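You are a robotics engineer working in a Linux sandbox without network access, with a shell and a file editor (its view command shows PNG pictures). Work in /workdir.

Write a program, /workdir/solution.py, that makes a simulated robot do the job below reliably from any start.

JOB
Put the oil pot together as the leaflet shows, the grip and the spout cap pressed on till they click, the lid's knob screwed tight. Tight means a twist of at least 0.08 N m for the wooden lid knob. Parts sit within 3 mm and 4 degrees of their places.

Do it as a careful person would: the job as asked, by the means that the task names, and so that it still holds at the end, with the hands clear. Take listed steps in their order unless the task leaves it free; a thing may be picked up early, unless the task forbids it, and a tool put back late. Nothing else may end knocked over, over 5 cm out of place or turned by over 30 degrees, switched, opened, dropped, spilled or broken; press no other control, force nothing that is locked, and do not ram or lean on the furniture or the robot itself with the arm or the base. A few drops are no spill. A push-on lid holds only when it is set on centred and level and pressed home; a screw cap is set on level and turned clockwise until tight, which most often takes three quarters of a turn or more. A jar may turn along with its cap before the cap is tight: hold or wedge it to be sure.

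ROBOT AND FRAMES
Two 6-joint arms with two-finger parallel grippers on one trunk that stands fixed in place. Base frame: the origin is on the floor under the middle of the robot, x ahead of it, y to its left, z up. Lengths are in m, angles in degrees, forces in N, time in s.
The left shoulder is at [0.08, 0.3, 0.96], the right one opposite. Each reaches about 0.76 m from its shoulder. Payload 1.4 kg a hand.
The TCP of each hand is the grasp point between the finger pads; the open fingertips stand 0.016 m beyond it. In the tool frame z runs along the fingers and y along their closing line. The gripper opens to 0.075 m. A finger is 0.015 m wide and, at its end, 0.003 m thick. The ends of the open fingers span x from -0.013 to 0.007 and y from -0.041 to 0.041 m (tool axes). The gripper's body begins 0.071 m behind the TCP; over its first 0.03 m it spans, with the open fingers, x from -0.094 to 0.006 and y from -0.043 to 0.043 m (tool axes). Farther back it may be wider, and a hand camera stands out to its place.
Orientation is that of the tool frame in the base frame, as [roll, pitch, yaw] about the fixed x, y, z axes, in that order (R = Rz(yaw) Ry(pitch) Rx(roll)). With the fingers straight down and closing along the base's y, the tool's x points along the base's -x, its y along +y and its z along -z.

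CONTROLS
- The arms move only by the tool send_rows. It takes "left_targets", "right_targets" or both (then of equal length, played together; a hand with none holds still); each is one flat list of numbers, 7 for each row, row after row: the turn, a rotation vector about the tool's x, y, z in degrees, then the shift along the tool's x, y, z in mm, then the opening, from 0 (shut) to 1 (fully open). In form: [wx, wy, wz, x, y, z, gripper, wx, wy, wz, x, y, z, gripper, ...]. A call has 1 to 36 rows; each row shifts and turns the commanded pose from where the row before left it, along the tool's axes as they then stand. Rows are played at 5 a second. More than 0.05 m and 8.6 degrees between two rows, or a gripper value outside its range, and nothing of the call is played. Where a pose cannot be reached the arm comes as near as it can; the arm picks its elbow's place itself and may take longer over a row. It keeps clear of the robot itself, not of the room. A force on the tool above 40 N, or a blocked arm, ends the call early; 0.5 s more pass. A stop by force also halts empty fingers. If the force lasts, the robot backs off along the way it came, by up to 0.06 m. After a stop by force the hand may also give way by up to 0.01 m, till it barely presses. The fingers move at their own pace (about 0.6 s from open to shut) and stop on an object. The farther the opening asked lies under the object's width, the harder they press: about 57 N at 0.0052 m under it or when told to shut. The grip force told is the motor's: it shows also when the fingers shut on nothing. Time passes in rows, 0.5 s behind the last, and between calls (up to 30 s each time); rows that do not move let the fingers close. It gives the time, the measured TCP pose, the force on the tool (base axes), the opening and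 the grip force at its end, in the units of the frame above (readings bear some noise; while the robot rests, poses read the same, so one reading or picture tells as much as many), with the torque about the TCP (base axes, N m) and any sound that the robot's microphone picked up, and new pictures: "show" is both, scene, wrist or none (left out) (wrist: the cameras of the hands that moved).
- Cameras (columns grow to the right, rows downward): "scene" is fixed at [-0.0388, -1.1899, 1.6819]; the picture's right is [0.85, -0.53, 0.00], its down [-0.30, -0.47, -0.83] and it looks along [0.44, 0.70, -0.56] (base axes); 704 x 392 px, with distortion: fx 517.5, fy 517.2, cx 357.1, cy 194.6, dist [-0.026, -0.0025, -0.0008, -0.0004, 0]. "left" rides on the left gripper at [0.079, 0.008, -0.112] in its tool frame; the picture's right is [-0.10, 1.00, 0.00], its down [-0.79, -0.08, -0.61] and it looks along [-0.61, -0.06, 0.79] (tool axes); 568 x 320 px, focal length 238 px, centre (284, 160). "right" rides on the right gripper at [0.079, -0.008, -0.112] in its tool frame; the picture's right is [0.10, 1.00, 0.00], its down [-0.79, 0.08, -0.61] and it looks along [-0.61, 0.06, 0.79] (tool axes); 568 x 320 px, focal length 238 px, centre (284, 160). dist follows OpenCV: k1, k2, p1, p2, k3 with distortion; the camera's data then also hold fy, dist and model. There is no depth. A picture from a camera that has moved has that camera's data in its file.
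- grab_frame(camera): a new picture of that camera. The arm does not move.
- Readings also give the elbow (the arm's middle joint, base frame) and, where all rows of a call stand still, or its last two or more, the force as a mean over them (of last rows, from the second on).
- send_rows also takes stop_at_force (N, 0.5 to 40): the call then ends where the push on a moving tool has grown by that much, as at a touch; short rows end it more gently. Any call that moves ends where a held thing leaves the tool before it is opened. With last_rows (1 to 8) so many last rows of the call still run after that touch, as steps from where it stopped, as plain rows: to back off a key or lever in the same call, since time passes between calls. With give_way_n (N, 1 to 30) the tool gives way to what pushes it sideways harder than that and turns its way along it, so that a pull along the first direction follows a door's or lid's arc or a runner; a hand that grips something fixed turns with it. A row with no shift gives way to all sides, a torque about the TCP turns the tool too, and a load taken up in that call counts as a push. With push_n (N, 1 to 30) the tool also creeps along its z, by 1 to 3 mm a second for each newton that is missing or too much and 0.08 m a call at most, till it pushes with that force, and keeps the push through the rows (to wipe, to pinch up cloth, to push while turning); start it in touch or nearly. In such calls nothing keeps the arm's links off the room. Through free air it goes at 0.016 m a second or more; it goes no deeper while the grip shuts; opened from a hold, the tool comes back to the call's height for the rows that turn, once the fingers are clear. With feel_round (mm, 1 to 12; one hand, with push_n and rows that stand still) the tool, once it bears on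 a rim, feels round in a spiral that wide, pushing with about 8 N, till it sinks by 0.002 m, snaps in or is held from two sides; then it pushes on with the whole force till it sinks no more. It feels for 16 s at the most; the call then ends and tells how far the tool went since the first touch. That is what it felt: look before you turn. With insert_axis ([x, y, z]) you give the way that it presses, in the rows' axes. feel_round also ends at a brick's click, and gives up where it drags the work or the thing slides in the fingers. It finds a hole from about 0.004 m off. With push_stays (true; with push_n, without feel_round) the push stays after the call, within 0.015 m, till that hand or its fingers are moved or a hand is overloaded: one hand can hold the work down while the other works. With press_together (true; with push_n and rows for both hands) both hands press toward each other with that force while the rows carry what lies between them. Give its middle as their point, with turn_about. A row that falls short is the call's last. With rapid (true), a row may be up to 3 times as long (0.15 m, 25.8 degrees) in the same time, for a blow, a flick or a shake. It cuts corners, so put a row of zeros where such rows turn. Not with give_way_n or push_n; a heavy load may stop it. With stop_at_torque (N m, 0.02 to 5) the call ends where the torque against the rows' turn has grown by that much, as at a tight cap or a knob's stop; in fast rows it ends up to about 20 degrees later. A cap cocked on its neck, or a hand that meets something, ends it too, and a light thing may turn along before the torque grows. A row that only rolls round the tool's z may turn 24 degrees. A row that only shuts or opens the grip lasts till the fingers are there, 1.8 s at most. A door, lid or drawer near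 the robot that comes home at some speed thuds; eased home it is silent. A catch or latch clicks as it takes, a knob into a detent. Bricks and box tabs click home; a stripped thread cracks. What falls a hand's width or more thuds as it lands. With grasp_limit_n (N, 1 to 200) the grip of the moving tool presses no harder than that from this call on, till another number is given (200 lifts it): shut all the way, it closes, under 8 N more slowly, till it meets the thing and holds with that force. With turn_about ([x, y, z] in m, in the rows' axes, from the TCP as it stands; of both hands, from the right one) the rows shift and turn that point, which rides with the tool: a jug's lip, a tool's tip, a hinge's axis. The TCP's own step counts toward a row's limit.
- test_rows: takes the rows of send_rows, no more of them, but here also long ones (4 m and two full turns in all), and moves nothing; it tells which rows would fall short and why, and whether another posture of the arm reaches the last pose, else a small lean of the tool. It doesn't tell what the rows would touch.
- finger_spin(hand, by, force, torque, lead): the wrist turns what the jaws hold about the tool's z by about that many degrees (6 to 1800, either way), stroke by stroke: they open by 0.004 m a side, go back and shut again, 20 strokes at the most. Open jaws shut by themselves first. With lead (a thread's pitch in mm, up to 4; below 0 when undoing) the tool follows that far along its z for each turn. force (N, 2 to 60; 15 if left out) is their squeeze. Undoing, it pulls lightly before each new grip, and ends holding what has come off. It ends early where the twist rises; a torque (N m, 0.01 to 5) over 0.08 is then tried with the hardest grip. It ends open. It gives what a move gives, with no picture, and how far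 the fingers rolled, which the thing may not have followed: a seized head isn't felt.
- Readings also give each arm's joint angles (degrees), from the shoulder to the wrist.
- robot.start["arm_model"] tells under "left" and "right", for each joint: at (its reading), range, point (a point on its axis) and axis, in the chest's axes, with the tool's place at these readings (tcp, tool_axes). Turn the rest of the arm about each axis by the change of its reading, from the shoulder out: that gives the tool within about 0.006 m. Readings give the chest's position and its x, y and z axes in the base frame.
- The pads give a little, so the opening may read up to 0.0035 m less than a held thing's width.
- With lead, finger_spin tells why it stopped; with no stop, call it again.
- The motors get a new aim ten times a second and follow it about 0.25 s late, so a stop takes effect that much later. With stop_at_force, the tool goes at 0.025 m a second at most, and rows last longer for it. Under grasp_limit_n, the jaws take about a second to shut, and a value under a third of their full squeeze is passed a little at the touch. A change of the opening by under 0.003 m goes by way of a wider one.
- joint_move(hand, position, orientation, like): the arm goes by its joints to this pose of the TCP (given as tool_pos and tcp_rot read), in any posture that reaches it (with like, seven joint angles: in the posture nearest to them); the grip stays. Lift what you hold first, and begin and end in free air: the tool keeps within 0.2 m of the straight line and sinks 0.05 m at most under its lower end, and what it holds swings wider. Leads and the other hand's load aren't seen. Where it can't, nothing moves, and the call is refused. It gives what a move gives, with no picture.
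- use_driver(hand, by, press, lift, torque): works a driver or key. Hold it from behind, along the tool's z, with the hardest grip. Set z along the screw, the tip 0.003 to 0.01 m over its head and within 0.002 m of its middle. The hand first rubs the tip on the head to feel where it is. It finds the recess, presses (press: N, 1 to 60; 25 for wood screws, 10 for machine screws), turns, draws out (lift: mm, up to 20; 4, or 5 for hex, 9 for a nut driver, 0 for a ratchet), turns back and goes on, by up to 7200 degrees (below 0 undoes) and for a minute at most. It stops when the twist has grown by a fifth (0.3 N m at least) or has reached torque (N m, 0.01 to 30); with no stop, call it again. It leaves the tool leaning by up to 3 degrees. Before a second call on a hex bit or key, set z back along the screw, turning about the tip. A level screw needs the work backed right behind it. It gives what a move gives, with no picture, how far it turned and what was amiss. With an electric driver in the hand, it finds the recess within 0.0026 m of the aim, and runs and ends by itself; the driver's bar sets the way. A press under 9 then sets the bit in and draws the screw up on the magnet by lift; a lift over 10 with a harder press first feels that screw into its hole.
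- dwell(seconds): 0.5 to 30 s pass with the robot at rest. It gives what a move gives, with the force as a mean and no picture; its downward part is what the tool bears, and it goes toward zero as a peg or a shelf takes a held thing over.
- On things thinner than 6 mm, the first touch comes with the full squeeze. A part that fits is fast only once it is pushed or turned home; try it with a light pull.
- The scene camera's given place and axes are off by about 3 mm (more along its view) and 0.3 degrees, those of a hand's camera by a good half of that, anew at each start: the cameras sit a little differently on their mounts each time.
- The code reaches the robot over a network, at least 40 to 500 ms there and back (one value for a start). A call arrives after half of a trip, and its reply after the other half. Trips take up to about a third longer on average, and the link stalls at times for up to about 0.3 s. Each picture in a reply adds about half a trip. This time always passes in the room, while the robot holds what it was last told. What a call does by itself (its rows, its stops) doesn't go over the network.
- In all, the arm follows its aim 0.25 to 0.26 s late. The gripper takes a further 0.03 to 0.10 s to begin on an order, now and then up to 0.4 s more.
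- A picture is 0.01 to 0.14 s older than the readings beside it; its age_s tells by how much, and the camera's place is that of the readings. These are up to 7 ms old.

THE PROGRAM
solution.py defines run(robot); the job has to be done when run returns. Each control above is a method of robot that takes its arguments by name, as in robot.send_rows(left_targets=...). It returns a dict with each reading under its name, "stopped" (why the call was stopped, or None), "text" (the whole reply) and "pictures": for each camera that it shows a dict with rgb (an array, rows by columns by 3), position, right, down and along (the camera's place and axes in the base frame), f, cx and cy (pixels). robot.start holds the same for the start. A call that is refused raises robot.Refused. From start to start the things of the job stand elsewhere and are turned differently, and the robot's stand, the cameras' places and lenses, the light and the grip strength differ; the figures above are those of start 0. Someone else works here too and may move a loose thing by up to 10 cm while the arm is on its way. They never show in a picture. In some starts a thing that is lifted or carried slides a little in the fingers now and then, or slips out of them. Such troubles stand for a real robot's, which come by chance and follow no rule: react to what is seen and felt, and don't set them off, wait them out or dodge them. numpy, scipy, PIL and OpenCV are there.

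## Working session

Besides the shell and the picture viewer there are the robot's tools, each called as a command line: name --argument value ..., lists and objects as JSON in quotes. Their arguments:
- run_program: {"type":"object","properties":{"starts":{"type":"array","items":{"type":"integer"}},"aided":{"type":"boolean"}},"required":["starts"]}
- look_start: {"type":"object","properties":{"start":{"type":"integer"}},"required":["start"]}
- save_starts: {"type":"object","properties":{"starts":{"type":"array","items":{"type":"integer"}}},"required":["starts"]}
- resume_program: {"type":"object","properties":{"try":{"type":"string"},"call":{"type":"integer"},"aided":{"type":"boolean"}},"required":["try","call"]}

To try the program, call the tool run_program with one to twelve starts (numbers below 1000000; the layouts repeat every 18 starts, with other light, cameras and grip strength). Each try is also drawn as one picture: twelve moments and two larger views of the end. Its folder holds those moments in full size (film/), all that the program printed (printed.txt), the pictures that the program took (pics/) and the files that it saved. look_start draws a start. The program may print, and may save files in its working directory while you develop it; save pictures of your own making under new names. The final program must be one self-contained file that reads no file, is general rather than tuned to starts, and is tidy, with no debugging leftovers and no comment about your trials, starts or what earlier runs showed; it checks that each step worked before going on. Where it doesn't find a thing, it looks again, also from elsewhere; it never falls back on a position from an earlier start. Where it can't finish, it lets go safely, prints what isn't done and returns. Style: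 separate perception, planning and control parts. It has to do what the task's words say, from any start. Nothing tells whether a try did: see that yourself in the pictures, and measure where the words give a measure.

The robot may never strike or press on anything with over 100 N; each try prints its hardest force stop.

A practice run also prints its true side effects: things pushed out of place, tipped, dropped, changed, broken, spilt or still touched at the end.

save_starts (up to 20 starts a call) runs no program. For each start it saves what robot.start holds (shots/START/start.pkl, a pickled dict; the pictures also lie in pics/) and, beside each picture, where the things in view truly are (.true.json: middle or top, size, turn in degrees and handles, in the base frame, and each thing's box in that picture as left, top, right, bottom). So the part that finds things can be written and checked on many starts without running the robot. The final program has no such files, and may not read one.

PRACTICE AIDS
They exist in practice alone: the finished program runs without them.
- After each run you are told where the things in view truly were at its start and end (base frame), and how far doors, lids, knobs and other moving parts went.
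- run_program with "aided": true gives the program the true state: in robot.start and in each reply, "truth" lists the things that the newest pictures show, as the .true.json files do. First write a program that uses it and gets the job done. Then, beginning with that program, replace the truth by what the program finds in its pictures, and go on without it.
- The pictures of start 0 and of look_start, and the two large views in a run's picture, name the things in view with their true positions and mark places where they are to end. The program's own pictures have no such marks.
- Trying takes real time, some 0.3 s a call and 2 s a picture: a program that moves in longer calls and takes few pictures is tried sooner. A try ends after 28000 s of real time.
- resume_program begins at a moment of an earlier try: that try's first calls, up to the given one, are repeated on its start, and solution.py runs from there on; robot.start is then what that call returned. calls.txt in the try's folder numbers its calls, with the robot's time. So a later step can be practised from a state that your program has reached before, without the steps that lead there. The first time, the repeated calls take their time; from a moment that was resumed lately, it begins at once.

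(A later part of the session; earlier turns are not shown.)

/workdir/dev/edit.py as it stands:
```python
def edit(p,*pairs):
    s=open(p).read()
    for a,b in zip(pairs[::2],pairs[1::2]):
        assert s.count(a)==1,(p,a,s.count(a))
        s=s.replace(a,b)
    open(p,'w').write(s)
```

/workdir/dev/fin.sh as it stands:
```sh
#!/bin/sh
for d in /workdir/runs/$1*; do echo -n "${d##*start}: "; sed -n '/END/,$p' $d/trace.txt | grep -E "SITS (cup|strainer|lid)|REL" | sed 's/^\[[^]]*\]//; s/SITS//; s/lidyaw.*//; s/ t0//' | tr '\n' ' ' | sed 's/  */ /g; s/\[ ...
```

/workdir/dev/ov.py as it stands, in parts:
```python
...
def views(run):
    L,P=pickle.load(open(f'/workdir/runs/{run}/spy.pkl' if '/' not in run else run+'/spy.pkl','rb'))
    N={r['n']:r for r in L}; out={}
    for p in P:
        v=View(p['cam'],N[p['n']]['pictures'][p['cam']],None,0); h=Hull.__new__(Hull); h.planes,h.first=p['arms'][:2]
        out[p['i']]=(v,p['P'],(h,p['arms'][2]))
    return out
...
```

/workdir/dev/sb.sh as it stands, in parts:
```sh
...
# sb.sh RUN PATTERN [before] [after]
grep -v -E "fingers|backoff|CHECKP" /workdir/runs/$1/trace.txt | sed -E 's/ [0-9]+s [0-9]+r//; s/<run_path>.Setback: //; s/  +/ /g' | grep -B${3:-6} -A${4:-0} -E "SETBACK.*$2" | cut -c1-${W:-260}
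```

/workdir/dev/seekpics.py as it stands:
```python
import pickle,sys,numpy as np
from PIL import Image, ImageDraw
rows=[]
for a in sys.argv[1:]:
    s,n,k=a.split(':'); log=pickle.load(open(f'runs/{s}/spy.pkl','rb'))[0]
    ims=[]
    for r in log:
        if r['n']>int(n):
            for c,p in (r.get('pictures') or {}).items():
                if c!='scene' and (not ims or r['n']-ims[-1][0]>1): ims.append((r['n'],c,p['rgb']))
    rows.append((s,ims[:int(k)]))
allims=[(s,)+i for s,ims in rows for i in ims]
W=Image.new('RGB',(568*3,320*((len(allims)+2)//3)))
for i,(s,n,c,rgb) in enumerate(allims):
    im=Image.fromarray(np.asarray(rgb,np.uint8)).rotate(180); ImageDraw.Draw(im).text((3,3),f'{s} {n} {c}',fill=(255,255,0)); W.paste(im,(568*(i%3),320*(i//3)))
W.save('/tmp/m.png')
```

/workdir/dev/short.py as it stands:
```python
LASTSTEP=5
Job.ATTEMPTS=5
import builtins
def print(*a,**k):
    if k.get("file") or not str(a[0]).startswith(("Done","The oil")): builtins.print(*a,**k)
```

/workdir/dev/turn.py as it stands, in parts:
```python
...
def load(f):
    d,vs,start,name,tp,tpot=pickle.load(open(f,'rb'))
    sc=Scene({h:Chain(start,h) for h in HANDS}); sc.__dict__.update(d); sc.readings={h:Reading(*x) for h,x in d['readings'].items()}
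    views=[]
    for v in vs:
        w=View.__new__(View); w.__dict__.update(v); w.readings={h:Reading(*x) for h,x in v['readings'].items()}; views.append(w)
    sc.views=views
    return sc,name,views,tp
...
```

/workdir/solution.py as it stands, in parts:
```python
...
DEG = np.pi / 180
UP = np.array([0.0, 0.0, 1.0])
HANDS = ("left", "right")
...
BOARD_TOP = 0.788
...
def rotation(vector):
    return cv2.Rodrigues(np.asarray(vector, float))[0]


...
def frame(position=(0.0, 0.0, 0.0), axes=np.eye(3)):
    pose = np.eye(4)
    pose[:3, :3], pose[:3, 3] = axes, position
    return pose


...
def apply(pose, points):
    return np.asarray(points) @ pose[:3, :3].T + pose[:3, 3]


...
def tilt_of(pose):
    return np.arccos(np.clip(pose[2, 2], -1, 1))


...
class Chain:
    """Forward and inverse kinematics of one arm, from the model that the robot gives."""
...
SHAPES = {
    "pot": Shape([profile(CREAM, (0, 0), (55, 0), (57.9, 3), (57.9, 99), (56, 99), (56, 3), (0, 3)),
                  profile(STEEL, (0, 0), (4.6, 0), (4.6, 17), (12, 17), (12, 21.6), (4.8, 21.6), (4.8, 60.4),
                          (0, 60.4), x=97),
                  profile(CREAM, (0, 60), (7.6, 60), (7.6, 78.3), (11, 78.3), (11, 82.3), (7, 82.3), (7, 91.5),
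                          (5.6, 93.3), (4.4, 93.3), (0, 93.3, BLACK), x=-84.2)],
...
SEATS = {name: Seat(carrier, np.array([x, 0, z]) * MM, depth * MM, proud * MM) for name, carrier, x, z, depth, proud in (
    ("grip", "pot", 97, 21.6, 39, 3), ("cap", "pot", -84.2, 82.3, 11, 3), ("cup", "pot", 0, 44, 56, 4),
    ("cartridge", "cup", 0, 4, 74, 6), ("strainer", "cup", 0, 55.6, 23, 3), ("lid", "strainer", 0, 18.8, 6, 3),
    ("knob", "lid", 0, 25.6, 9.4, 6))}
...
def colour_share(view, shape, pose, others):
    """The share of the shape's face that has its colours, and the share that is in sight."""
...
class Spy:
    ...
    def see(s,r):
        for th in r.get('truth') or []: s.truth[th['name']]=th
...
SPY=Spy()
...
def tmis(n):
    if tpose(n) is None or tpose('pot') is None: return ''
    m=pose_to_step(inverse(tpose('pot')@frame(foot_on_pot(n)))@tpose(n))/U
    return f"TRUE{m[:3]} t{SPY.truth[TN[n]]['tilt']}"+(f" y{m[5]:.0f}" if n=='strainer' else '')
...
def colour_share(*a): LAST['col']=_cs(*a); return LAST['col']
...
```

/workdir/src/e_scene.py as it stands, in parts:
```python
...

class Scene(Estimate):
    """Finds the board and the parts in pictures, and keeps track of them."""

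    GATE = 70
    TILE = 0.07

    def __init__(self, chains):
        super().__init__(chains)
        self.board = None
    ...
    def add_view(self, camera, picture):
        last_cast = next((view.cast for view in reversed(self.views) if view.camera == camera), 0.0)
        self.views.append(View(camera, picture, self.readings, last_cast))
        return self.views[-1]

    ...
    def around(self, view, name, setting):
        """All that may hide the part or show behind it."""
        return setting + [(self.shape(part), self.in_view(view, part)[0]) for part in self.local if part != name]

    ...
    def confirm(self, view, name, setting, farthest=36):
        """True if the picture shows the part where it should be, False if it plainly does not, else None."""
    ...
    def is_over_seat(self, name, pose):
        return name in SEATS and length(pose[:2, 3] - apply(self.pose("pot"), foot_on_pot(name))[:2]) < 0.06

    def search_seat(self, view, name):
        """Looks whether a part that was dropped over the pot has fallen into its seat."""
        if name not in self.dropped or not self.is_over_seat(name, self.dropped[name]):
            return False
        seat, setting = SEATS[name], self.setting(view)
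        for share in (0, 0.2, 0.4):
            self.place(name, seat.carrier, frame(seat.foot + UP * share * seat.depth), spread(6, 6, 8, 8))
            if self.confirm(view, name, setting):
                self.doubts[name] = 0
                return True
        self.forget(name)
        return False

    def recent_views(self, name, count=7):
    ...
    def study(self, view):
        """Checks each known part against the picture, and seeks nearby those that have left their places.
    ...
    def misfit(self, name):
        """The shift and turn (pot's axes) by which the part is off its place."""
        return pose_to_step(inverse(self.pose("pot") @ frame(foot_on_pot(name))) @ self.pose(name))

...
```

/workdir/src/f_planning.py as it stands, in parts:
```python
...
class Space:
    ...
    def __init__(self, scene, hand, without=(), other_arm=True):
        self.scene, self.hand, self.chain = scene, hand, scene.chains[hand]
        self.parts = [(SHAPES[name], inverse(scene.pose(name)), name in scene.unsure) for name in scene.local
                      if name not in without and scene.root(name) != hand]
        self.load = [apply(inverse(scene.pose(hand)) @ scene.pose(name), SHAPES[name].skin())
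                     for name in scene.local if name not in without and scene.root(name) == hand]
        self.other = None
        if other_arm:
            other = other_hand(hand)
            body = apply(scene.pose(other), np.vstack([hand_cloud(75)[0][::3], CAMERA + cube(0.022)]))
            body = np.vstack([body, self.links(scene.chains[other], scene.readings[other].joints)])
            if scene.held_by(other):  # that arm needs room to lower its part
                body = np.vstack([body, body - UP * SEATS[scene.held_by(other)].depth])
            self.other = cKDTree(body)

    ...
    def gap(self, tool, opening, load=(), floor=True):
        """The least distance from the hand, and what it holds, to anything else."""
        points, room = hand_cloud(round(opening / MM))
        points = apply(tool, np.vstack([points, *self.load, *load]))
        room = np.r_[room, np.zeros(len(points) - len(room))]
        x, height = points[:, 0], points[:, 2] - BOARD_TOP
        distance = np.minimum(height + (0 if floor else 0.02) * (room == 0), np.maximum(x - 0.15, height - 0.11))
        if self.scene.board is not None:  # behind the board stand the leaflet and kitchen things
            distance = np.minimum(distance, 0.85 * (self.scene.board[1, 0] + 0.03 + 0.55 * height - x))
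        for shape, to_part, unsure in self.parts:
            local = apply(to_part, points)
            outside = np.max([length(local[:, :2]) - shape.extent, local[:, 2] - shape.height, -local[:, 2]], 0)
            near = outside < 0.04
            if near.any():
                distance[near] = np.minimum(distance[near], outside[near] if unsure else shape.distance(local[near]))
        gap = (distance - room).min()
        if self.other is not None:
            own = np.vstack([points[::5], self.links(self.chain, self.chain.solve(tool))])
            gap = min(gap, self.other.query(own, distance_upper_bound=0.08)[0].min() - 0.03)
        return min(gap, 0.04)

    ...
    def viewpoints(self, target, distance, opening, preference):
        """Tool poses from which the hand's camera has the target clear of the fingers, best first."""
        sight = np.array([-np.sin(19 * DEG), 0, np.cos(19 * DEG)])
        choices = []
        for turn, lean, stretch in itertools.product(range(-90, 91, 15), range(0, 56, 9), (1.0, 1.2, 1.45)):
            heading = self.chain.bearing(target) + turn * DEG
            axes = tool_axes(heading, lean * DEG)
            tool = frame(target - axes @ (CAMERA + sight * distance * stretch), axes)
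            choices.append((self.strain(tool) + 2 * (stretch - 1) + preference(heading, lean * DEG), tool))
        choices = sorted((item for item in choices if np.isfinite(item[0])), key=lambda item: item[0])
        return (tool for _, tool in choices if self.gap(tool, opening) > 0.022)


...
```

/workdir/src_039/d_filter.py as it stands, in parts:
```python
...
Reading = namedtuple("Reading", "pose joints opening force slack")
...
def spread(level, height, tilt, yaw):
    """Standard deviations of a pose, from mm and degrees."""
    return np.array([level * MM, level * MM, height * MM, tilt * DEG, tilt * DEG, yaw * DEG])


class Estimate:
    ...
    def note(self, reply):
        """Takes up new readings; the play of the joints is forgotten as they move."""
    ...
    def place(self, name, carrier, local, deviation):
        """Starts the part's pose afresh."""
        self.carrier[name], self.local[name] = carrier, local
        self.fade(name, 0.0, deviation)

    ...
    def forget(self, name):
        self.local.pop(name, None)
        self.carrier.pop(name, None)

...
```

```bash
cd /workdir && for s in 250 259; do grep -E "LIFT|LOST|SETBACK|took" runs/042_start$s/trace.txt | sed -E 's/ [0-9]+s [0-9]+r//; s/<run_path>.Setback: //; s/  +/ /g' | cut -c1-110; done; dev/fin.sh 042
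```

```text
[30] LIFT grip [ 0. 0. 58.9] wanted -93
[32] took grip left lean 50 err[ 0.8 -2.4 0.1] tilt 1.1/1
[74] LIFT cap [53.8 0. 88.5] wanted 54
[76] took cap left lean 20 err[ 1.1 -3. -0.6] tilt 0.2/0
[118] LIFT cup [34.1 0. 39.9] wanted 34
[120] took cup left lean 32 err[ 0.6 -1.3 -0.8] tilt 7.0/8
[122] SETBACK the cup has slipped out of the fingers
[122] LOST cup [533.1 45.7 896.4] by left
[151] SETBACK the cup is not where it was
[192] SETBACK the fingers missed the cup
[205] SETBACK the cup cannot be made out
[228] SETBACK the pot is not in sight
[250] SETBACK the pot is not in sight
[272] SETBACK the pot is not in sight
[294] SETBACK the pot is not in sight
[316] SETBACK the pot is not in sight
[338] SETBACK the pot is not in sight
[360] SETBACK the pot is not in sight
[382] SETBACK the pot is not in sight
[404] SETBACK the pot is not in sight
[426] SETBACK the pot is not in sight
[448] SETBACK the pot is not in sight
[470] SETBACK the pot is not in sight
[28] LIFT grip [37.6 0. 64.2] wanted 38
[30] took grip right lean 25 err[ 0.3 -1.2 -0.7] tilt 0.5/0
[76] LIFT cap [48.2 0. 97.9] wanted 48
[79] took cap left lean 40 err[ 1.1 -4.4 -1.3] tilt 0.3/1
[123] LIFT cup [ 0. 0. 32.1] wanted -94
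[125] took cup left lean 25 err[ 1. -0.7 0.4] tilt 2.1/2
[166] LIFT cartridge [ 0. 0. 66.7] wanted -64
[168] took cartridge right lean 35 err[-1.1 -1.4 -0.3] tilt 1.3/1
[207] LIFT strainer [ 0. 0. 91.5] wanted -74
[209] took strainer right lean 25 err[-2.4 -1.6 -0. ] tilt 1.7/1 yaw -0.4
[243] LIFT lid [14.3 0. 81.1] wanted 14
[245] took lid left lean 25 err[ 2.2 -2. 0. ] tilt 10.6/11
[276] LIFT knob [10.9 0. 91.4] wanted 11
[278] took knob right lean 35 err[-1.4 -1.7 0.4] tilt 0.3/1
250:  strainer [255.4 -49.2 -99.1 -0.1 -0.3 85.5] TRUE[205.3 146. -105.9] y19 lid [-289.1 -90.3 -119.1 0.3 0.1 85.5] TRUE[-277.8 -109.7 -124.8] REL 0 
259:  cup [0.1 -0.2 -0.2 0.3 0.1 -0. ] TRUE[1. 1. 0.] strainer [0.1 -0.4 0.3 0.2 0.1 0.3] TRUE[1.2 0.5 0.1] y-1 lid [-0.3 -1.1 0.5 0.2 0.1 0.3] TRUE[-0. 0. 0.2] REL -1080 
```

```bash
cd /workdir && awk '{n=substr($1,2)+0} n>=120 && n<=206' runs/042_start250/trace.txt | grep -v -E "CHECKP" | sed -E 's/ [0-9]+s [0-9]+r//; s/<run_path>.Setback: //; s/  +/ /g' | cut -c1-230; python dev/seekpics.py 042_start250:121:18
```

```text
[120] search 28 strainer True [(0.76, [535.0, -235.0], 0)] err[ 37. -31.5 0.3] tilt 0.0/0 yaw 90.0
[120] look 28 left pot+.99/77/1.0/.1/1 cup-.37/89/.9/1.0/-1 stra-.31/10/.8/.7/-1 grip?.24/4/1.0/.2/-1 lid+1.00/65/.0/.0/2 cup+.58/133/1.0/1.0/19
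[120] took cup left lean 32 err[ 0.6 -1.3 -0.8] tilt 7.0/8
[121] travel left [533.7 90.7 996.1] q [25. 36. 57. 55. 98. 20.] err [ 4.4 -4.6 5.8 -0.9 -1.1 0.5]
[122] SETBACK the cup has slipped out of the fingers
[122] LOST cup [533.1 45.7 896.4] by left
[123] backoff left [524.2 98.3 981.8]
[123] backoff right [ 285.1 -383.3 998.4]
[123] SEEK cup
[124] travel left [524.2 47.9 969.2] q [29. 34. 67. 41. 92. -1.] err [-0.3 -1.8 4.5 -0.2 -0.3 -0.5]
[125] search 29 strainer True [(0.75, [508.0, -221.0], 0)] err[ 11.9 -15.7 0.3] tilt 0.0/0 yaw 90.0
[125] look 29 left pot-.35/57/.1/.5/-1 stra-.40/32/1.0/1.0/-1 grip?.65/34/.6/.6/-1 cap+1.00/19/.0/.0/1 stra+.75/66/1.0/1.0/0
[125] search 29 cup False [] 
[126] travel left [522.7 34.4 961.3] q [ 38. 38. 63. 47. 126. 43.] err [ 1.2 -1.5 -1.2 0. -0.1 0.3]
[127] look 30 left cup-.35/68/.9/.9/-1 cup-.35/67/.9/.9/-1 cup-.32/65/.9/.9/-1 pot-.21/30/.1/.4/-1 grip+.90/45/1.0/.3/1 cap+.95/37/1.0/1.0/1
[127] search 30 cup False [] 
[128] travel left [534.7 56.5 961.3] q [ 20. 38. 64. 46. 57. -45.] err [ 2.1 -1.3 -1. -0.2 -0.1 -0.1]
[129] look 31 left cup-.29/49/1.0/.7/-1 cup-.25/45/1.0/.7/-1 cup-.18/34/1.0/.7/-1 pot?.34/53/.0/.2/-1 stra-.08/5/.0/1.0/-1 grip?.00/0/.0/.0/-1 knob+.79/22/1.0/1.0/0
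[129] search 31 cup False [] 
[130] travel left [459. 85.5 893.5] q [ 29. 19. 105. 17. 91. -1.] err [-3.5 0.9 -5.4 0.6 1.1 0.2]
[131] look 32 left cup-.32/62/1.0/.7/-1 cup-.27/52/1.0/.7/-1 cup-.29/66/.9/.9/-1 pot?.53/102/.5/1.0/-1 stra+.53/36/.8/1.0/1 grip+.93/14/1.0/.1/0 knob+1.00/16/.0/.0/0 cap?.38/6/1.0/.8/-1
[131] search 32 cup False [] 
[132] travel left [450.2 20.8 872.7] q [ 45. 32. 93. 28. 129. 51.] err [ 1. -3.8 -3.3 0.3 0.1 0.1]
[133] look 33 left cup-.26/25/1.0/.9/-1 cup-.22/24/1.0/1.0/-1 cup-.16/8/1.0/1.0/-1 pot?.49/99/.9/.9/-1 grip+.93/74/1.0/1.0/0 lid+.71/36/.0/.0/2
[133] search 33 cup False [] 
[134] travel left [530.5 132.1 872.7] q [ 10. 45. 70. 52. 48. -75.] err [ 1. 0.1 -1.1 0. 0.4 0. ]
[135] look 34 left cup-.11/9/1.0/.7/-1 cup-.35/22/1.0/.8/-1 cup-.13/8/1.0/.7/-1 pot+.53/97/1.0/.9/16 cap+.93/40/1.0/1.0/2
[135] search 34 cup False [] 
[136] travel left [285.5 382.2 999.1] q [-19. -6. 104. 72. 92. -1.] err [ 0. 0.9 0.6 -0.2 -0. 0.6]
[137] look 35 scene cup-.16/11/.8/.7/-1 cup-.10/5/1.0/.5/-1 cup-.29/19/.9/.6/-1 pot?.00/0/.0/.1/-1 cart+.93/27/1.0/.9/0 stra+.61/14/1.0/.4/0 knob?.73/11/.8/.7/-1 lid+.93/77/1.0/1.0/1
[137] found cup err[ 5.3 -9.6 -11.7] tilt 8.6/22
[138] travel left [524. 47.1 969.2] q [29. 33. 69. 41. 92. -1.] err [ 1.6 -3.4 3.2 -0.1 0.1 -0.1]
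[139] look 36 left cup+.92/23/1.0/.1/5 pot+.74/52/.5/.1/10 cup-.34/64/.9/.9/-1 stra+.73/64/1.0/1.0/0 grip+.90/35/1.0/.2/1 cap+1.00/16/.0/.0/1
[140] travel left [522.5 33.6 961.3] q [ 38. 38. 63. 47. 126. 43.] err [ 0.6 -2.6 -2. 0.2 0.1 0. ]
[141] look 37 left pot+.94/34/.0/.0/1 cup-.23/44/1.0/.7/-1 grip+.88/43/1.0/.2/1 cap+.94/44/1.0/1.0/1
[142] travel left [534.5 55.6 961.3] q [ 20. 38. 64. 46. 57. -45.] err [ 1.8 -0.1 -1.7 -0. 0.2 0. ]
[143] look 38 left pot+.53/37/.0/.0/4 cup-.30/54/1.0/.9/-1 stra?.00/0/.0/.1/-1 knob+.82/23/1.0/1.0/3
[144] travel left [285.5 382.2 999.1] q [-20. -5. 104. 72. 91. -2.] err [-1.5 -1.6 -0.7 0.3 0.1 0.4]
[145] travel right [517.7 23.2 965.7] q [37. 33. 74. 27. 94. 2.] err [ 2. 4.2 0.3 0.3 -0.1 0.2]
[146] look 39 right pot+.63/40/.0/.0/1 cup-.17/29/1.0/.7/-1 cap?.73/8/.8/.6/-1 lid+.52/43/.9/.7/2
[147] travel right [532.1 22.5 961.3] q [ 31. 42. 59. 37. 69. -25.] err [ 0.5 -1.5 0.3 -0.1 0.5 0.1]
[148] look 40 right pot+.57/25/.0/.0/2 cup-.23/45/1.0/.7/-1 lid?.40/38/1.0/1.0/-1
[148] inspected cup 0
[148] SITS cup [ 7.7 -5.1 6.9 -5.5 -6.6 -0. ] TRUE[-4.7 -7. 18. ] t22
[149] travel right [ 285.5 -382. 999.1] q [-19. -6. 105. 71. 94. 1.] err [-0.4 0.8 1.3 -0.1 0. -0.4]
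[150] travel left [498.6 13.3 987.1] q [ 28. 36. 59. 50. 72. -14.] err [-2. -3.5 0.4 -0. -0. -0.4]
[151] look 41 left pot?.00/0/.0/.0/-1 cup-.23/39/1.0/.5/-1 cart+.92/54/1.0/1.0/2 stra+.79/57/1.0/1.0/0 grip?.50/9/1.0/.1/-1 knob+.84/41/1.0/1.0/0
[151] SETBACK the cup is not where it was
[151] backoff left [500.6 17.1 986.4]
[151] backoff right [ 285.4 -382.8 997.8]
[151] SEEK cup
[152] travel left [515.9 51.9 965.7] q [29. 24. 87. 23. 91. -1.] err [ 0.1 -2. 2.1 -0.2 -0.4 0.2]
[153] look 42 left pot+.68/54/.0/.0/3 cup-.25/53/1.0/.7/-1 stra+.68/60/1.0/1.0/1 grip+.72/29/1.0/.3/1 cap+.82/14/.0/.0/1
[153] search 42 cup False [] 
[154] travel left [522.3 34.1 961.3] q [ 38. 38. 64. 46. 126. 43.] err [ 0.9 -2.7 -1.4 0.2 0.3 0.2]
[155] look 43 left cup-.37/72/.9/.7/-1 cup-.30/60/.9/.7/-1 cup?.45/118/.9/.9/-1 pot-.22/31/.1/.4/-1 grip+.92/45/1.0/.3/0 cap+.96/43/1.0/1.0/0
[155] search 43 cup False [] 
[156] travel left [534.3 56.1 961.3] q [ 20. 38. 63. 46. 57. -45.] err [ 0.5 0.3 -1.2 -0.3 0.1 -0.4]
[157] look 44 left cup-.31/59/1.0/.7/-1 cup-.26/50/1.0/.7/-1 cup-.22/41/1.0/.7/-1 pot?.27/41/.0/.2/-1 stra-.00/0/.0/.9/-1 grip?.17/2/.0/.2/-1 knob+.86/24/1.0/1.0/1
[157] search 44 cup False [] 
[159] travel left [448.2 80.2 879.1] q [ 30. 13. 120. -4. 92. -1.] err [-15.1 5.1 -30.4 2.4 5.3 -0.6]
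[160] look 45 left cup-.32/59/1.0/.7/-1 cup-.32/62/1.0/.7/-1 cup-.16/35/1.0/.9/-1 pot-.27/59/.7/1.0/-1 stra+.51/39/.7/1.0/19 grip+.75/24/.6/.7/0 cap+.97/35/1.0/1.0/13
[160] search 45 cup False [] 
[162] travel left [451.4 8.1 872.7] q [ 47. 32. 88. 29. 134. 50.] err [-11.1 1.1 -30.7 -0.3 5.7 -0.9]
[163] look 46 left cup?.04/7/.1/.2/-1 cup-.08/14/.9/.6/-1 cup-.27/43/.9/.9/-1 pot-.18/38/.6/1.0/-1 stra?.53/10/.0/.0/-1 grip+.58/48/1.0/1.0/5 cap-.29/7/.7/1.0/-1
[163] search 46 cup False [] 
[166] travel left [534. 129.8 858.2] q [ 9. 51. 72. 49. 41. -78.] err [13.4 -1.5 34.1 -3.4 -4. 0.7]
[167] look 47 left cup-.12/25/.8/.8/-1 cup-.02/3/.9/.4/-1 cup-.01/1/1.0/.5/-1 pot-.00/0/.7/.8/-1
[167] search 47 cup False [] 
[168] travel left [285.5 382.2 999.1] q [-15. -4. 103. 74. 96. 2.] err [-0.7 7.1 1.8 -3.5 -3.1 1. ]
[169] look 48 scene cup?.00/0/.0/.0/-1 pot?.12/2/1.0/.0/-1 cart+.91/20/1.0/.7/0 stra+.67/16/1.0/.4/0 knob?.42/5/.5/.4/-1 lid+.90/75/1.0/1.0/0
[169] search 48 cup True [(0.88, [422.0, 51.0], 60), (0.74, [379.0, 14.0], 60)] err[-2.2 -2.8 -1.6] tilt 63.1/63
[169] found cup err[-2.2 -2.8 -1.6] tilt 63.1/63
[169] lie cup True 1 [81.6 49.1] err[-2.2 -0.1 -0.2] tilt 62.3/63
[171] travel right [369. 106.6 917.7] q [ 66. 46. 59. 66. 114. -105.] err [-0.5 0.9 -1.5 -0.2 -0. 0.2]
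[172] look 49 right cup?.14/4/.0/.0/-1 cup?.20/6/.0/.0/-1 cup?.00/0/.0/.0/-1 cup+.89/49/1.0/.6/4 cup+.52/119/.6/1.0/6 lid+.99/117/1.0/1.0/10
[174] look 50 right cup+.53/121/.6/1.0/1 lid+1.00/125/1.0/1.0/2
[180] sink 4.0 1.0,2.3,11.6 L5 F3 | 1.4,3.8,9.9 L9 F4 | 1.3,4.0,5.7 L10 F1 | 2.3,4.1,4.4 L12 F2 | 2.2,4.0,4.0 L14 F2
[185] settle right [ 0.6 -0. 0.2 0.1 -0.3 -0.1]
[186] fingers right 6.5 -> 6.5 0.1
[190] sink 0.8 0.6,-0.6,7.3 L1 F2 | 1.1,-0.3,6.1 L4 F1 | -0.2,0.1,2.0 L3 F-0 | 0.6,-0.2,0.8 L4 F1
[190] settle right [-0.6 0.2 -0.8 -0.1 0. -0.1]
[191] fingers right 0.0 -> 0.0 5.5
[192] fingers right 6.5 -> 5.9 0.1
[192] SETBACK the fingers missed the cup
[193] backoff left [283.9 369.8 995.1]
[195] backoff right [370. 105.1 928.9]
[195] SEEK cup
[197] travel right [ 285.5 -382. 999.1] q [-18. -5. 104. 72. 94. 1.] err [-0. 0.3 0.1 0.4 -0.4 -0.7]
[199] travel left [361.3 120.6 879.1] q [ 26. -3. 140. 0. 74. -19.] err [ 1.6 1.3 0.5 -0.4 -0.3 0.4]
[200] look 51 left pot-.02/2/.8/.7/-1 cup-.65/100/1.0/.9/76 knob+.93/25/1.0/1.0/0 cap-.00/0/.0/1.0/-1
[200] search 51 cup True [(0.84, [499.0, -231.0], 60), (0.77, [503.0, -231.0], 60)] err[ 128.1 -270.5 -3.2] tilt 62.3/62
[200] found cup err[ 128.1 -270.5 -3.2] tilt 62.3/62
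[200] lie cup False 1 [39.3 36.5] err[ 124.6 -262.3 -3.6] tilt 39.8/62
[201] travel left [285.5 382.2 999.1] q [-19. -5. 104. 72. 91. -2.] err [-1.3 2. 0.6 0.4 0.2 0.8]
[202] travel right [ 511.3 -228.4 927.2] q [10. 44. 54. 71. 93. 2.] err [ 2. 2.6 0.2 0.1 -0.1 0.3]
[203] look 52 right cup?.00/0/.3/.3/-1 cup?.08/5/.0/.1/-1 cup-.09/10/.0/.5/-1 cup+.69/29/1.0/.8/4 pot-.06/8/.5/.7/-1 cup-.00/0/.0/1.0/-1 stra+.95/37/1.0/.0/0 grip-.00/0/.0/1.0/-1
[203] lie cup False 2 False err[ 118.8 -253.1 -3. ] tilt 39.1/62
[204] travel right [ 497. -279.9 942.1] q [ -0. 31. 74. 64. 68. -67.] err [ 0.5 -1.4 4.5 0.2 -0.6 -0. ]
[205] look 53 right pot-.00/0/.4/.8/-1 cup-.00/0/.0/1.0/-1 stra+.82/50/1.0/.4/1 grip-.00/0/.0/1.0/-1 knob+1.00/46/1.0/.7/1
[205] SETBACK the cup cannot be made out
[205] backoff left [286.9 380.3 998.5]
[205] backoff right [ 495.9 -278.7 937.1]
[205] SEEK pot
[206] travel right [ 285.5 -382. 999.1] q [-19. -5. 104. 72. 93. 0.] err [-3.6 2.4 -0.8 -0.2 0.2 -0.6]
```

View /tmp/m.png

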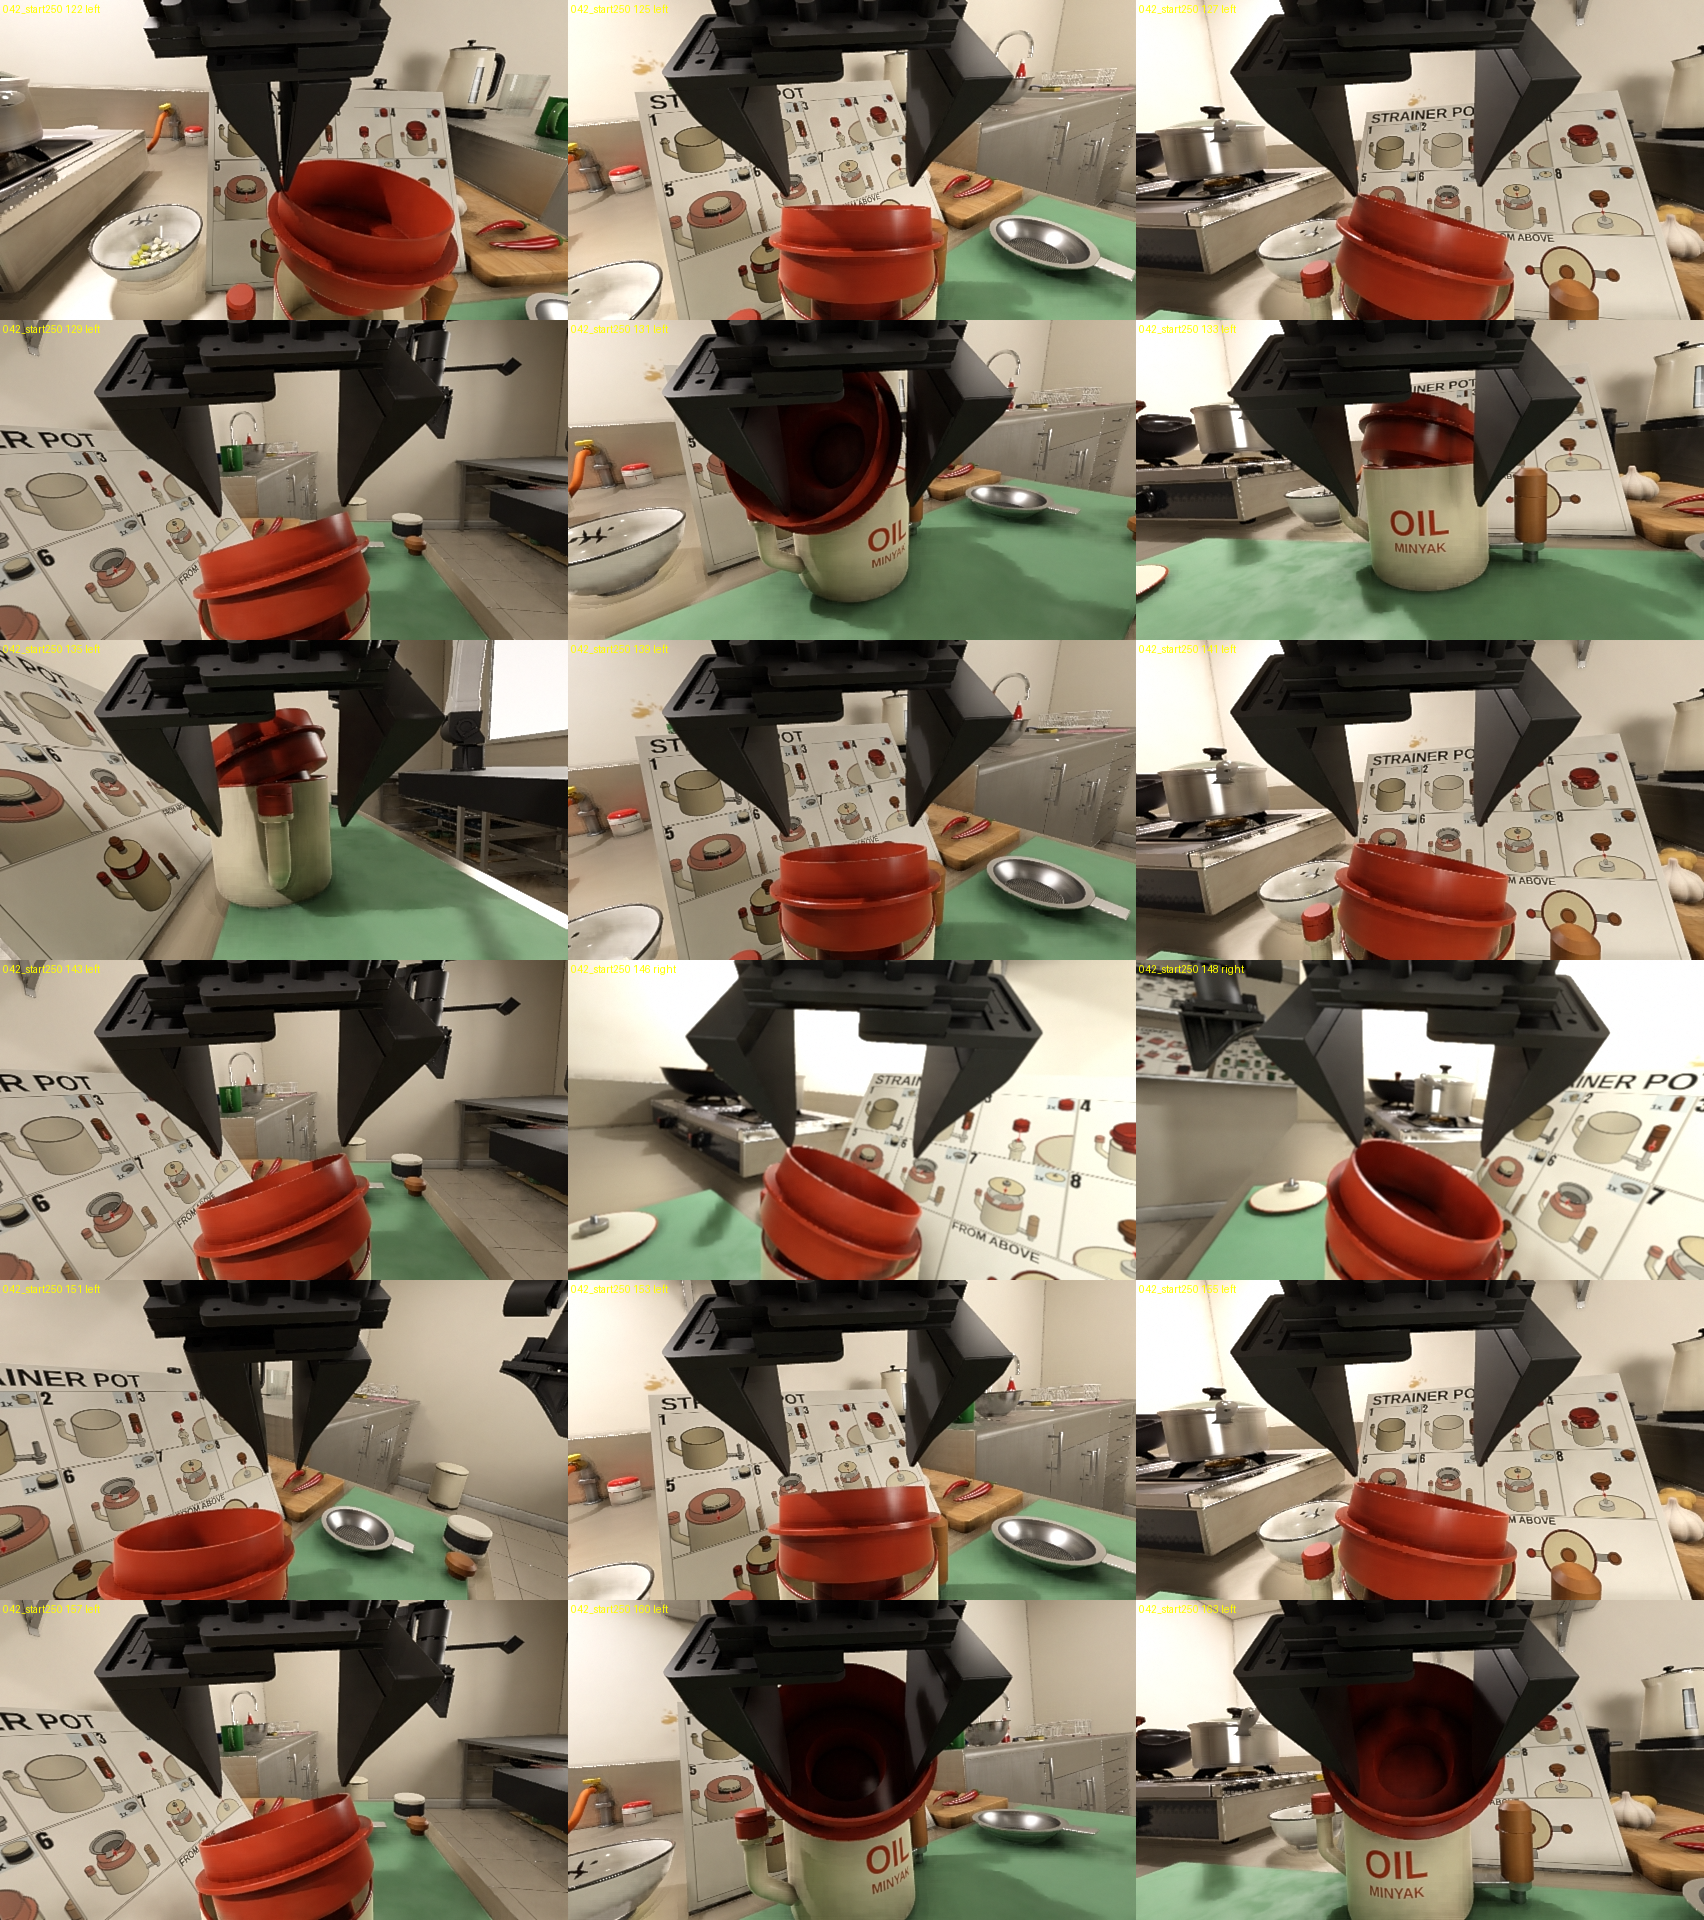

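```bash
cd /workdir && python - <<'EOF'
import sys; sys.path.insert(0,'dev')
from edit import edit
edit('src/e_scene.py',
'''class Scene(Estimate):''',
'''def lodging_ways(name):
    """Poses, in its carrier's axes, in which a part that fell onto its seat may have lodged: level or cocked."""
    seat, half = SEATS[name], UP * SHAPES[name].height / 2
    ways = [frame(seat.foot + UP * share * seat.depth) for share in (0, 0.2, 0.4)]
    for tilt, heading in itertools.product(np.radians([20, 40]), np.radians(range(0, 360, 30))):
        axes = rotation(rotation(UP * heading)[:, 1] * tilt)
        ways.append(frame(seat.foot + UP * SHAPES[name].radius * np.sin(tilt) + half - axes @ half, axes))
    return ways


class Scene(Estimate):''',
'''        """Looks whether a part that was dropped over the pot has fallen into its seat."""
        if name not in self.dropped or not self.is_over_seat(name, self.dropped[name]):
            return False
        seat, setting = SEATS[name], self.setting(view)
        for share in (0, 0.2, 0.4):
            self.place(name, seat.carrier, frame(seat.foot + UP * share * seat.depth), spread(6, 6, 8, 8))
            if self.confirm(view, name, setting):
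                self.doubts[name] = 0
                return True
        self.forget(name)
        return False
''',
'''        """Looks whether a part that was dropped over the pot has lodged in its seat."""
        if view.camera not in HANDS or name not in self.dropped or not self.is_over_seat(name, self.dropped[name]):
            return False
        setting = self.setting(view)

        def try_at(pose):
            self.place(name, SEATS[name].carrier, pose, spread(6, 6, 8, 8))
            fit = self.fit(view, name, setting, 36)
            if fit is None:
                return 0.0
            coloured, in_sight = colour_share(view, SHAPES[name], fit.pose, self.around(view, name, setting))
            return fit.count / (fit.sought + 10) * coloured * (in_sight > 0.4) - 0.05 * (tilt_of(pose) > DEG)

        if try_at(max(lodging_ways(name), key=try_at)) > 0.5 and self.confirm(view, name, setting):
            self.doubts[name] = 0
            return True
        self.forget(name)
        return False
''')
edit('src/f_planning.py',
'''        self.other = None
''','''        lost = scene.dropped.keys() - scene.local.keys()  # these may lie on top of anything
        self.headroom = max((SHAPES[name].height for name in lost), default=0.0)
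        self.other = None
''',
'''        x, height = points[:, 0], points[:, 2] - BOARD_TOP
''','''        x, height = points[:, 0], points[:, 2] - BOARD_TOP - self.headroom
''',
'''            local = apply(to_part, points)
''','''            local = apply(to_part, points - UP * self.headroom)
''',
'''sight * distance * stretch), axes)''','''sight * (distance * stretch + self.headroom)), axes)''')
EOF
cat src/d_filter.py | sed -n 1,176p | grep -n -A22 "def place\|def forget" | head -60
cat > dev/seat.py <<'EOF'
import pickle,sys,copy,time,numpy as np
sys.path.insert(0,'.')
import solution as S
from solution import *
np.set_printoptions(suppress=True,linewidth=220,precision=1)
for a in sys.argv[1:]:
    run,n,name,k=a.split(':'); n=int(n)
    ck=pickle.load(open(f'runs/{run}/ck_{n}.pkl','rb')); log=pickle.load(open(f'runs/{run}/spy.pkl','rb'))[0]
    sc=Scene({h:Chain(ck['start'],h) for h in HANDS})
    for kk,v in ck['scene'].items(): setattr(sc,kk,v)
    sc.readings={h:Reading(*ck['readings'][h]) for h in HANDS}
    print('==',a); c=0
    for r in log:
        if r['n']<=n: continue
        if r['call']!='grab_frame': sc.note(r)
        SPY.see(r)
        for cam,p in (r.get('pictures') or {}).items():
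            if cam=='scene' or c>=int(k): continue
            c+=1; v=sc.add_view(cam,p); sc.study(v)
            t=copy.deepcopy(sc); v=t.views[-1]; t0=time.time(); sco=[]
            import builtins
            def mx(*a,**k):
                if 'key' in k and k['key'].__name__=='try_at': sco.extend(k['key'](w) for w in a[0]); return a[0][int(np.argmax(sco))]
                return builtins.max(*a,**k)
            S.max=mx
            ok=t.search_seat(v,name)
            print(r['n'],cam,ok,'level %.2f cocked %.2f'%(builtins.max(sco[:3]),builtins.max(sco[3:])) if sco else '',t.misfit(name)/U if ok else '',tmis(name),'%.1fs'%(time.time()-t0))
        if c>=int(k): break
EOF
./mk.sh spy; export OMP_NUM_THREADS=1; python dev/seat.py 042_start250:123:cup:6 038_start1:129:cup:1 038_start5:122:cup:1 038_start8:122:cup:1 038_start9:119:cup:1 038_start1:204:strainer:2 038_start9:138:cartridge:5 038_start5:194:strainer:9 038_start8:209:strainer:12 2>&1 | cut -c1-170; rm -f trace.txt
```

```text
68:    def place(self, name, carrier, local, deviation):
69-        """Starts the part's pose afresh."""
70-        self.carrier[name], self.local[name] = carrier, local
71-        self.fade(name, 0.0, deviation)
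72-
73-    def loosen(self, name, deviation):
74-        self.fade(name, 1.0, deviation)
75-
76-    def relax(self, name, local, kept, deviation):
77-        """Keeps only these shares of how the part's pose differs from the given one."""
78-        self.local[name] = local @ step_to_pose(pose_to_step(inverse(local) @ self.local[name]) * kept)
79-        self.fade(name, kept, deviation)
80-
81-    def turn(self, name, angle):
82-        """Turns the part about its own axis."""
83-        spin = upright((0, 0, 0), angle)
84-        self.local[name] = self.local[name] @ spin
85-        change = np.eye(len(self.mean))
86-        change[self.at[name], self.at[name]] = adjoint(inverse(spin))
87-        self.covariance = change @ self.covariance @ change.T
88-
89:    def forget(self, name):
90-        self.local.pop(name, None)
91-        self.carrier.pop(name, None)
92-
93-    def correction(self, hand, joints, slack=0.0):
94-        """What turns the hand's read pose into the true one, and its twists by the filter's state."""
95-        chain = self.chains[hand]
96-        offset, play, sag = (self.at[hand, key] for key in ("offset", "play", "sag"))
97-        read, by_joint, _ = chain.forward(joints)
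98-        levers = (skew(read[:3, 3]) @ by_joint[3:] - by_joint[:3])[2, 1:4]
99-        errors = self.mean[offset] + self.mean[play] + slack
100-        errors[1:4] += self.mean[sag] * levers
101-        true, by_joint, _ = chain.forward(joints + errors)
102-        foot, twists = self.adjusted((hand, "foot"), frame(chain.base), np.zeros((6, len(self.mean))))
103-        twists[:, offset] = twists[:, play] = by_joint
104-        twists[:, sag] = by_joint[:, 1:4] * levers
105-        return foot @ frame(-chain.base) @ true @ inverse(read), twists
106-
107-    def joints_for(self, hand, pose):
108-        """About the joint angles that are read when the hand truly has this pose."""
109-        chain = self.chains[hand]
110-        foot = frame(chain.base) @ step_to_pose(self.mean[self.at[hand, "foot"]]) @ frame(-chain.base)
111-        joints = chain.solve(inverse(foot) @ pose) - self.mean[self.at[hand, "offset"]]
== 042_start250:123:cup:6
125 left False level 0.31 cocked 0.32  TRUE[-6.6 -6.8 20. ] t26 3.0s
127 left True level 0.27 cocked 0.68 [-17.3 -21.3  24.2 -18.3  17.9   1.2] TRUE[-6.6 -6.8 20. ] t26 3.4s
129 left True level 0.30 cocked 0.64 [-17.4 -15.9  22.7 -15.4  17.1   0.8] TRUE[-6.6 -5.8 20. ] t24 3.5s
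131 left False level 0.24 cocked 0.43  TRUE[-43.  -31.8  50. ] t69 2.3s
133 left False level 0.29 cocked 0.34  TRUE[-4.7 -7.  18. ] t22 1.9s
135 left False level 0.24 cocked 0.43  TRUE[-4.7 -7.  18. ] t22 2.0s
== 038_start1:129:cup:1
131 left True level 0.86 cocked 0.79 [-1.  -0.   1.   0.5  0.1 -0. ] TRUE[ 0.  -0.1  0. ] t0 3.2s
== 038_start5:122:cup:1
125 right True level 0.92 cocked 0.68 [ 0.4  0.   0.8  0.3  0.  -0.1] TRUE[ 0.   0.1 -0. ] t0 3.0s
== 038_start8:122:cup:1
124 right True level 0.87 cocked 0.72 [-0.5  0.8  1.7  0.6  0.2 -0. ] TRUE[-1.  1.  0.] t0 3.0s
== 038_start9:119:cup:1
121 left True level 0.89 cocked 0.85 [-1.9 -1.   1.8 -0.3  0.  -0. ] TRUE[-2.  -1.2  0. ] t0 2.8s
== 038_start1:204:strainer:2
207 left True level 0.89 cocked 0.83 [-0.5 -0.4  0.3 -0.7  0.2  0.3] TRUE[-0.   0.4  0.1] t0 y1 1.8s
209 left True level 0.89 cocked 0.84 [-0.5 -0.4  0.5 -0.7  0.2  0.3] TRUE[-0.   0.4  0.1] t0 y1 1.9s
== 038_start9:138:cartridge:5
141 left True level 0.64 cocked 0.64 [-1.9 -2.  17.7 -2.  -5.7 -0. ] TRUE[-4.  -2.2 18. ] t14 1.2s
143 left True level 0.65 cocked 0.61 [-1.8 -1.  17.4  0.4 -6.  -0. ] TRUE[-4.  -2.2 18. ] t14 1.1s
145 left True level 0.74 cocked 0.69 [  0.2   0.6  18.3   5.5 -12.2  -0.1] TRUE[-4.  -2.2 18. ] t14 1.1s
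147 left True level 0.70 cocked 0.73 [  2.5   0.3  17.4   3.7 -14.4   5.5] TRUE[-4.  -2.2 18. ] t14 1.1s
150 right True level 0.79 cocked 0.73 [ -0.    0.1  19.1   3.7 -11.8  -0.1] TRUE[-4.  -2.2 18. ] t14 1.2s
== 038_start5:194:strainer:9
196 right False level 0.11 cocked 0.13  TRUE[ 99.4  80.7 -99.9] t10 y-107 1.9s
198 right False level 0.09 cocked 0.02  TRUE[ 99.4  80.7 -99.9] t10 y-107 2.2s
200 right True level 0.10 cocked 0.51 [  4.6   1.8  50.7 -23.2  21.3   9.6] TRUE[ 99.4  80.7 -99.9] t10 y-107 1.8s
202 right False level 0.00 cocked 0.00  TRUE[ 99.4  80.7 -99.9] t10 y-107 0.3s
204 right False level 0.08 cocked 0.14  TRUE[ 99.4  80.7 -99.9] t10 y-107 1.1s
206 right False level 0.00 cocked 0.00  TRUE[ 99.4  80.7 -99.9] t10 y-107 0.3s
210 left False level 0.00 cocked 0.00  TRUE[ 99.4  80.7 -99.9] t10 y-107 0.3s
212 left False level 0.01 cocked 0.36  TRUE[ 99.4  80.7 -99.9] t10 y-107 1.1s
214 left False level 0.03 cocked 0.00  TRUE[ 99.4  80.7 -99.9] t10 y-107 0.9s
== 038_start8:209:strainer:12
211 right False level 0.11 cocked 0.14  TRUE[ 80.7  76.3 -82.9] t36 y10 2.0s
213 right False level 0.06 cocked 0.13  TRUE[ 80.7  76.3 -82.9] t36 y10 2.2s
215 right False level 0.12 cocked 0.09  TRUE[ 80.7  76.3 -82.9] t36 y10 1.9s
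217 right False level 0.09 cocked 0.11  TRUE[ 80.7  76.3 -82.9] t36 y10 2.0s
219 right False level 0.00 cocked 0.00  TRUE[ 80.7  76.3 -82.9] t36 y10 1.1s
221 right False level 0.00 cocked 0.00  TRUE[ 80.7  76.3 -82.9] t36 y10 0.3s
225 left False level 0.00 cocked 0.00  TRUE[ 80.7  76.3 -82.9] t36 y10 0.0s
227 left False level 0.00 cocked 0.23  TRUE[ 80.7  76.3 -82.9] t36 y10 1.0s
229 left False level 0.01 cocked 0.01  TRUE[ 80.7  76.3 -82.9] t36 y10 0.7s
232 right False level 0.00 cocked 0.00  TRUE[ 80.7  76.3 -82.9] t36 y10 1.0s
234 right False level 0.08 cocked 0.11  TRUE[ 80.7  76.3 -82.9] t36 y10 1.8s
236 right False level 0.07 cocked 0.13  TRUE[ 80.7  76.3 -82.9] t36 y10 1.9s
```

```bash
cd /workdir && sed -i 's/key=try_at)) > 0.5 and/key=try_at)) > 0.56 and/' src/e_scene.py && sed -i 's/LASTSTEP=5/LASTSTEP=4/; s/ATTEMPTS=5/ATTEMPTS=8/' dev/short.py && ./mk.sh spy short; ls runs/042_start250/ck_12*; echo /workdir/runs/042_start250/ck_123.pkl > dev/resume.txt
```

```text
runs/042_start250/ck_123.pkl
```

resume_program --try "042_start250" --call 123 --aided true

```text
start 250: the program ran to its end; ended at 451 s after 107 calls; force stops 0; side effects: none; picture: runs/043_start250/film.png
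truly, at the start (base frame, m): oil pot middle [0.541, 0.034, 0.838], turned -85.0 degrees; filter cup middle [0.397, 0.166, 0.827], turned -4.0 degrees; charcoal cartridge middle [0.368, -0.319, 0.809], turned 173.0 degrees; mesh strainer middle [0.498, -0.217, 0.8], turned -90.0 degrees; oil pot lid middle [0.427, 0.322, 0.805], turned -90.0 degrees; wooden lid knob middle [0.374, -0.24, 0.801], turned 79.0 degrees; wooden grip middle [0.522, 0.326, 0.821], turned 48.0 degrees; spout cap middle [0.374, -0.031, 0.797], turned 176.0 degrees; chilli middle [0.645, -0.3, 0.813], turned -96.0 degrees; chilli middle [0.685, -0.3, 0.812], turned -82.0 degrees; green prep board middle [0.47, -0.013, 0.784], turned -90.0 degrees; garlic bulb middle [0.75, -0.25, 0.828], turned -90.0 degrees; wooden board middle [0.75, -0.295, 0.791], turned 0.0 degrees; oil pot leaflet middle [0.715, -0.005, 0.9], turned -90.0 degrees; dry goods cupboard door middle [0.369, -0.246, 0.448], turned to 0.0 degrees (shut 0.0, open 108.0); ginger root middle [0.84, -0.295, 0.816], turned -70.0 degrees
truly, at the end (base frame, m): oil pot middle [0.54, 0.034, 0.838], turned -85.0 degrees; filter cup middle [0.538, 0.042, 0.871], turned 45.0 degrees; charcoal cartridge middle [0.537, 0.042, 0.857], turned -152.0 degrees; mesh strainer middle [0.498, -0.217, 0.8], turned -90.0 degrees; oil pot lid middle [0.427, 0.322, 0.805], turned -90.0 degrees; wooden lid knob middle [0.374, -0.24, 0.801], turned 79.0 degrees; wooden grip middle [0.548, -0.056, 0.843], turned 48.0 degrees; spout cap middle [0.532, 0.125, 0.879], turned -155.0 degrees; green prep board middle [0.47, -0.013, 0.784], turned -90.0 degrees; oil pot leaflet middle [0.715, -0.005, 0.9], turned -90.0 degrees; white bowl with a dark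 rim middle [0.68, 0.25, 0.81], turned -90.0 degrees; chip of garlic middle [0.705, 0.247, 0.793], turned -62.0 degrees; chip of garlic middle [0.695, 0.257, 0.797], turned 15.0 degrees; top drawer middle [0.571, 0.182, 0.672], slid to 0.0 (shut 0.0, open 0.475); chip of garlic middle [0.711, 0.259, 0.795], turned -121.0 degrees; piece of spring onion middle [0.701, 0.273, 0.793], turned 90.0 degrees
truly, parts that move: dry goods cupboard door turns from 0 (shut) to 108 (open) degrees: 0 at the start, 0 to 0 on the way, 0 at the end; right knob of the stove turns from 0 (shut) to 160 (open) degrees: 0 at the start, 0 to 0 on the way, 0 at the end; top drawer slides from 0 (shut) to 475 (open) mm: 0 at the start, 0 to 0 on the way, 0 at the end; second drawer slides from 0 (shut) to 475 (open) mm: 0 at the start, 0 to 0 on the way, 0 at the end
```

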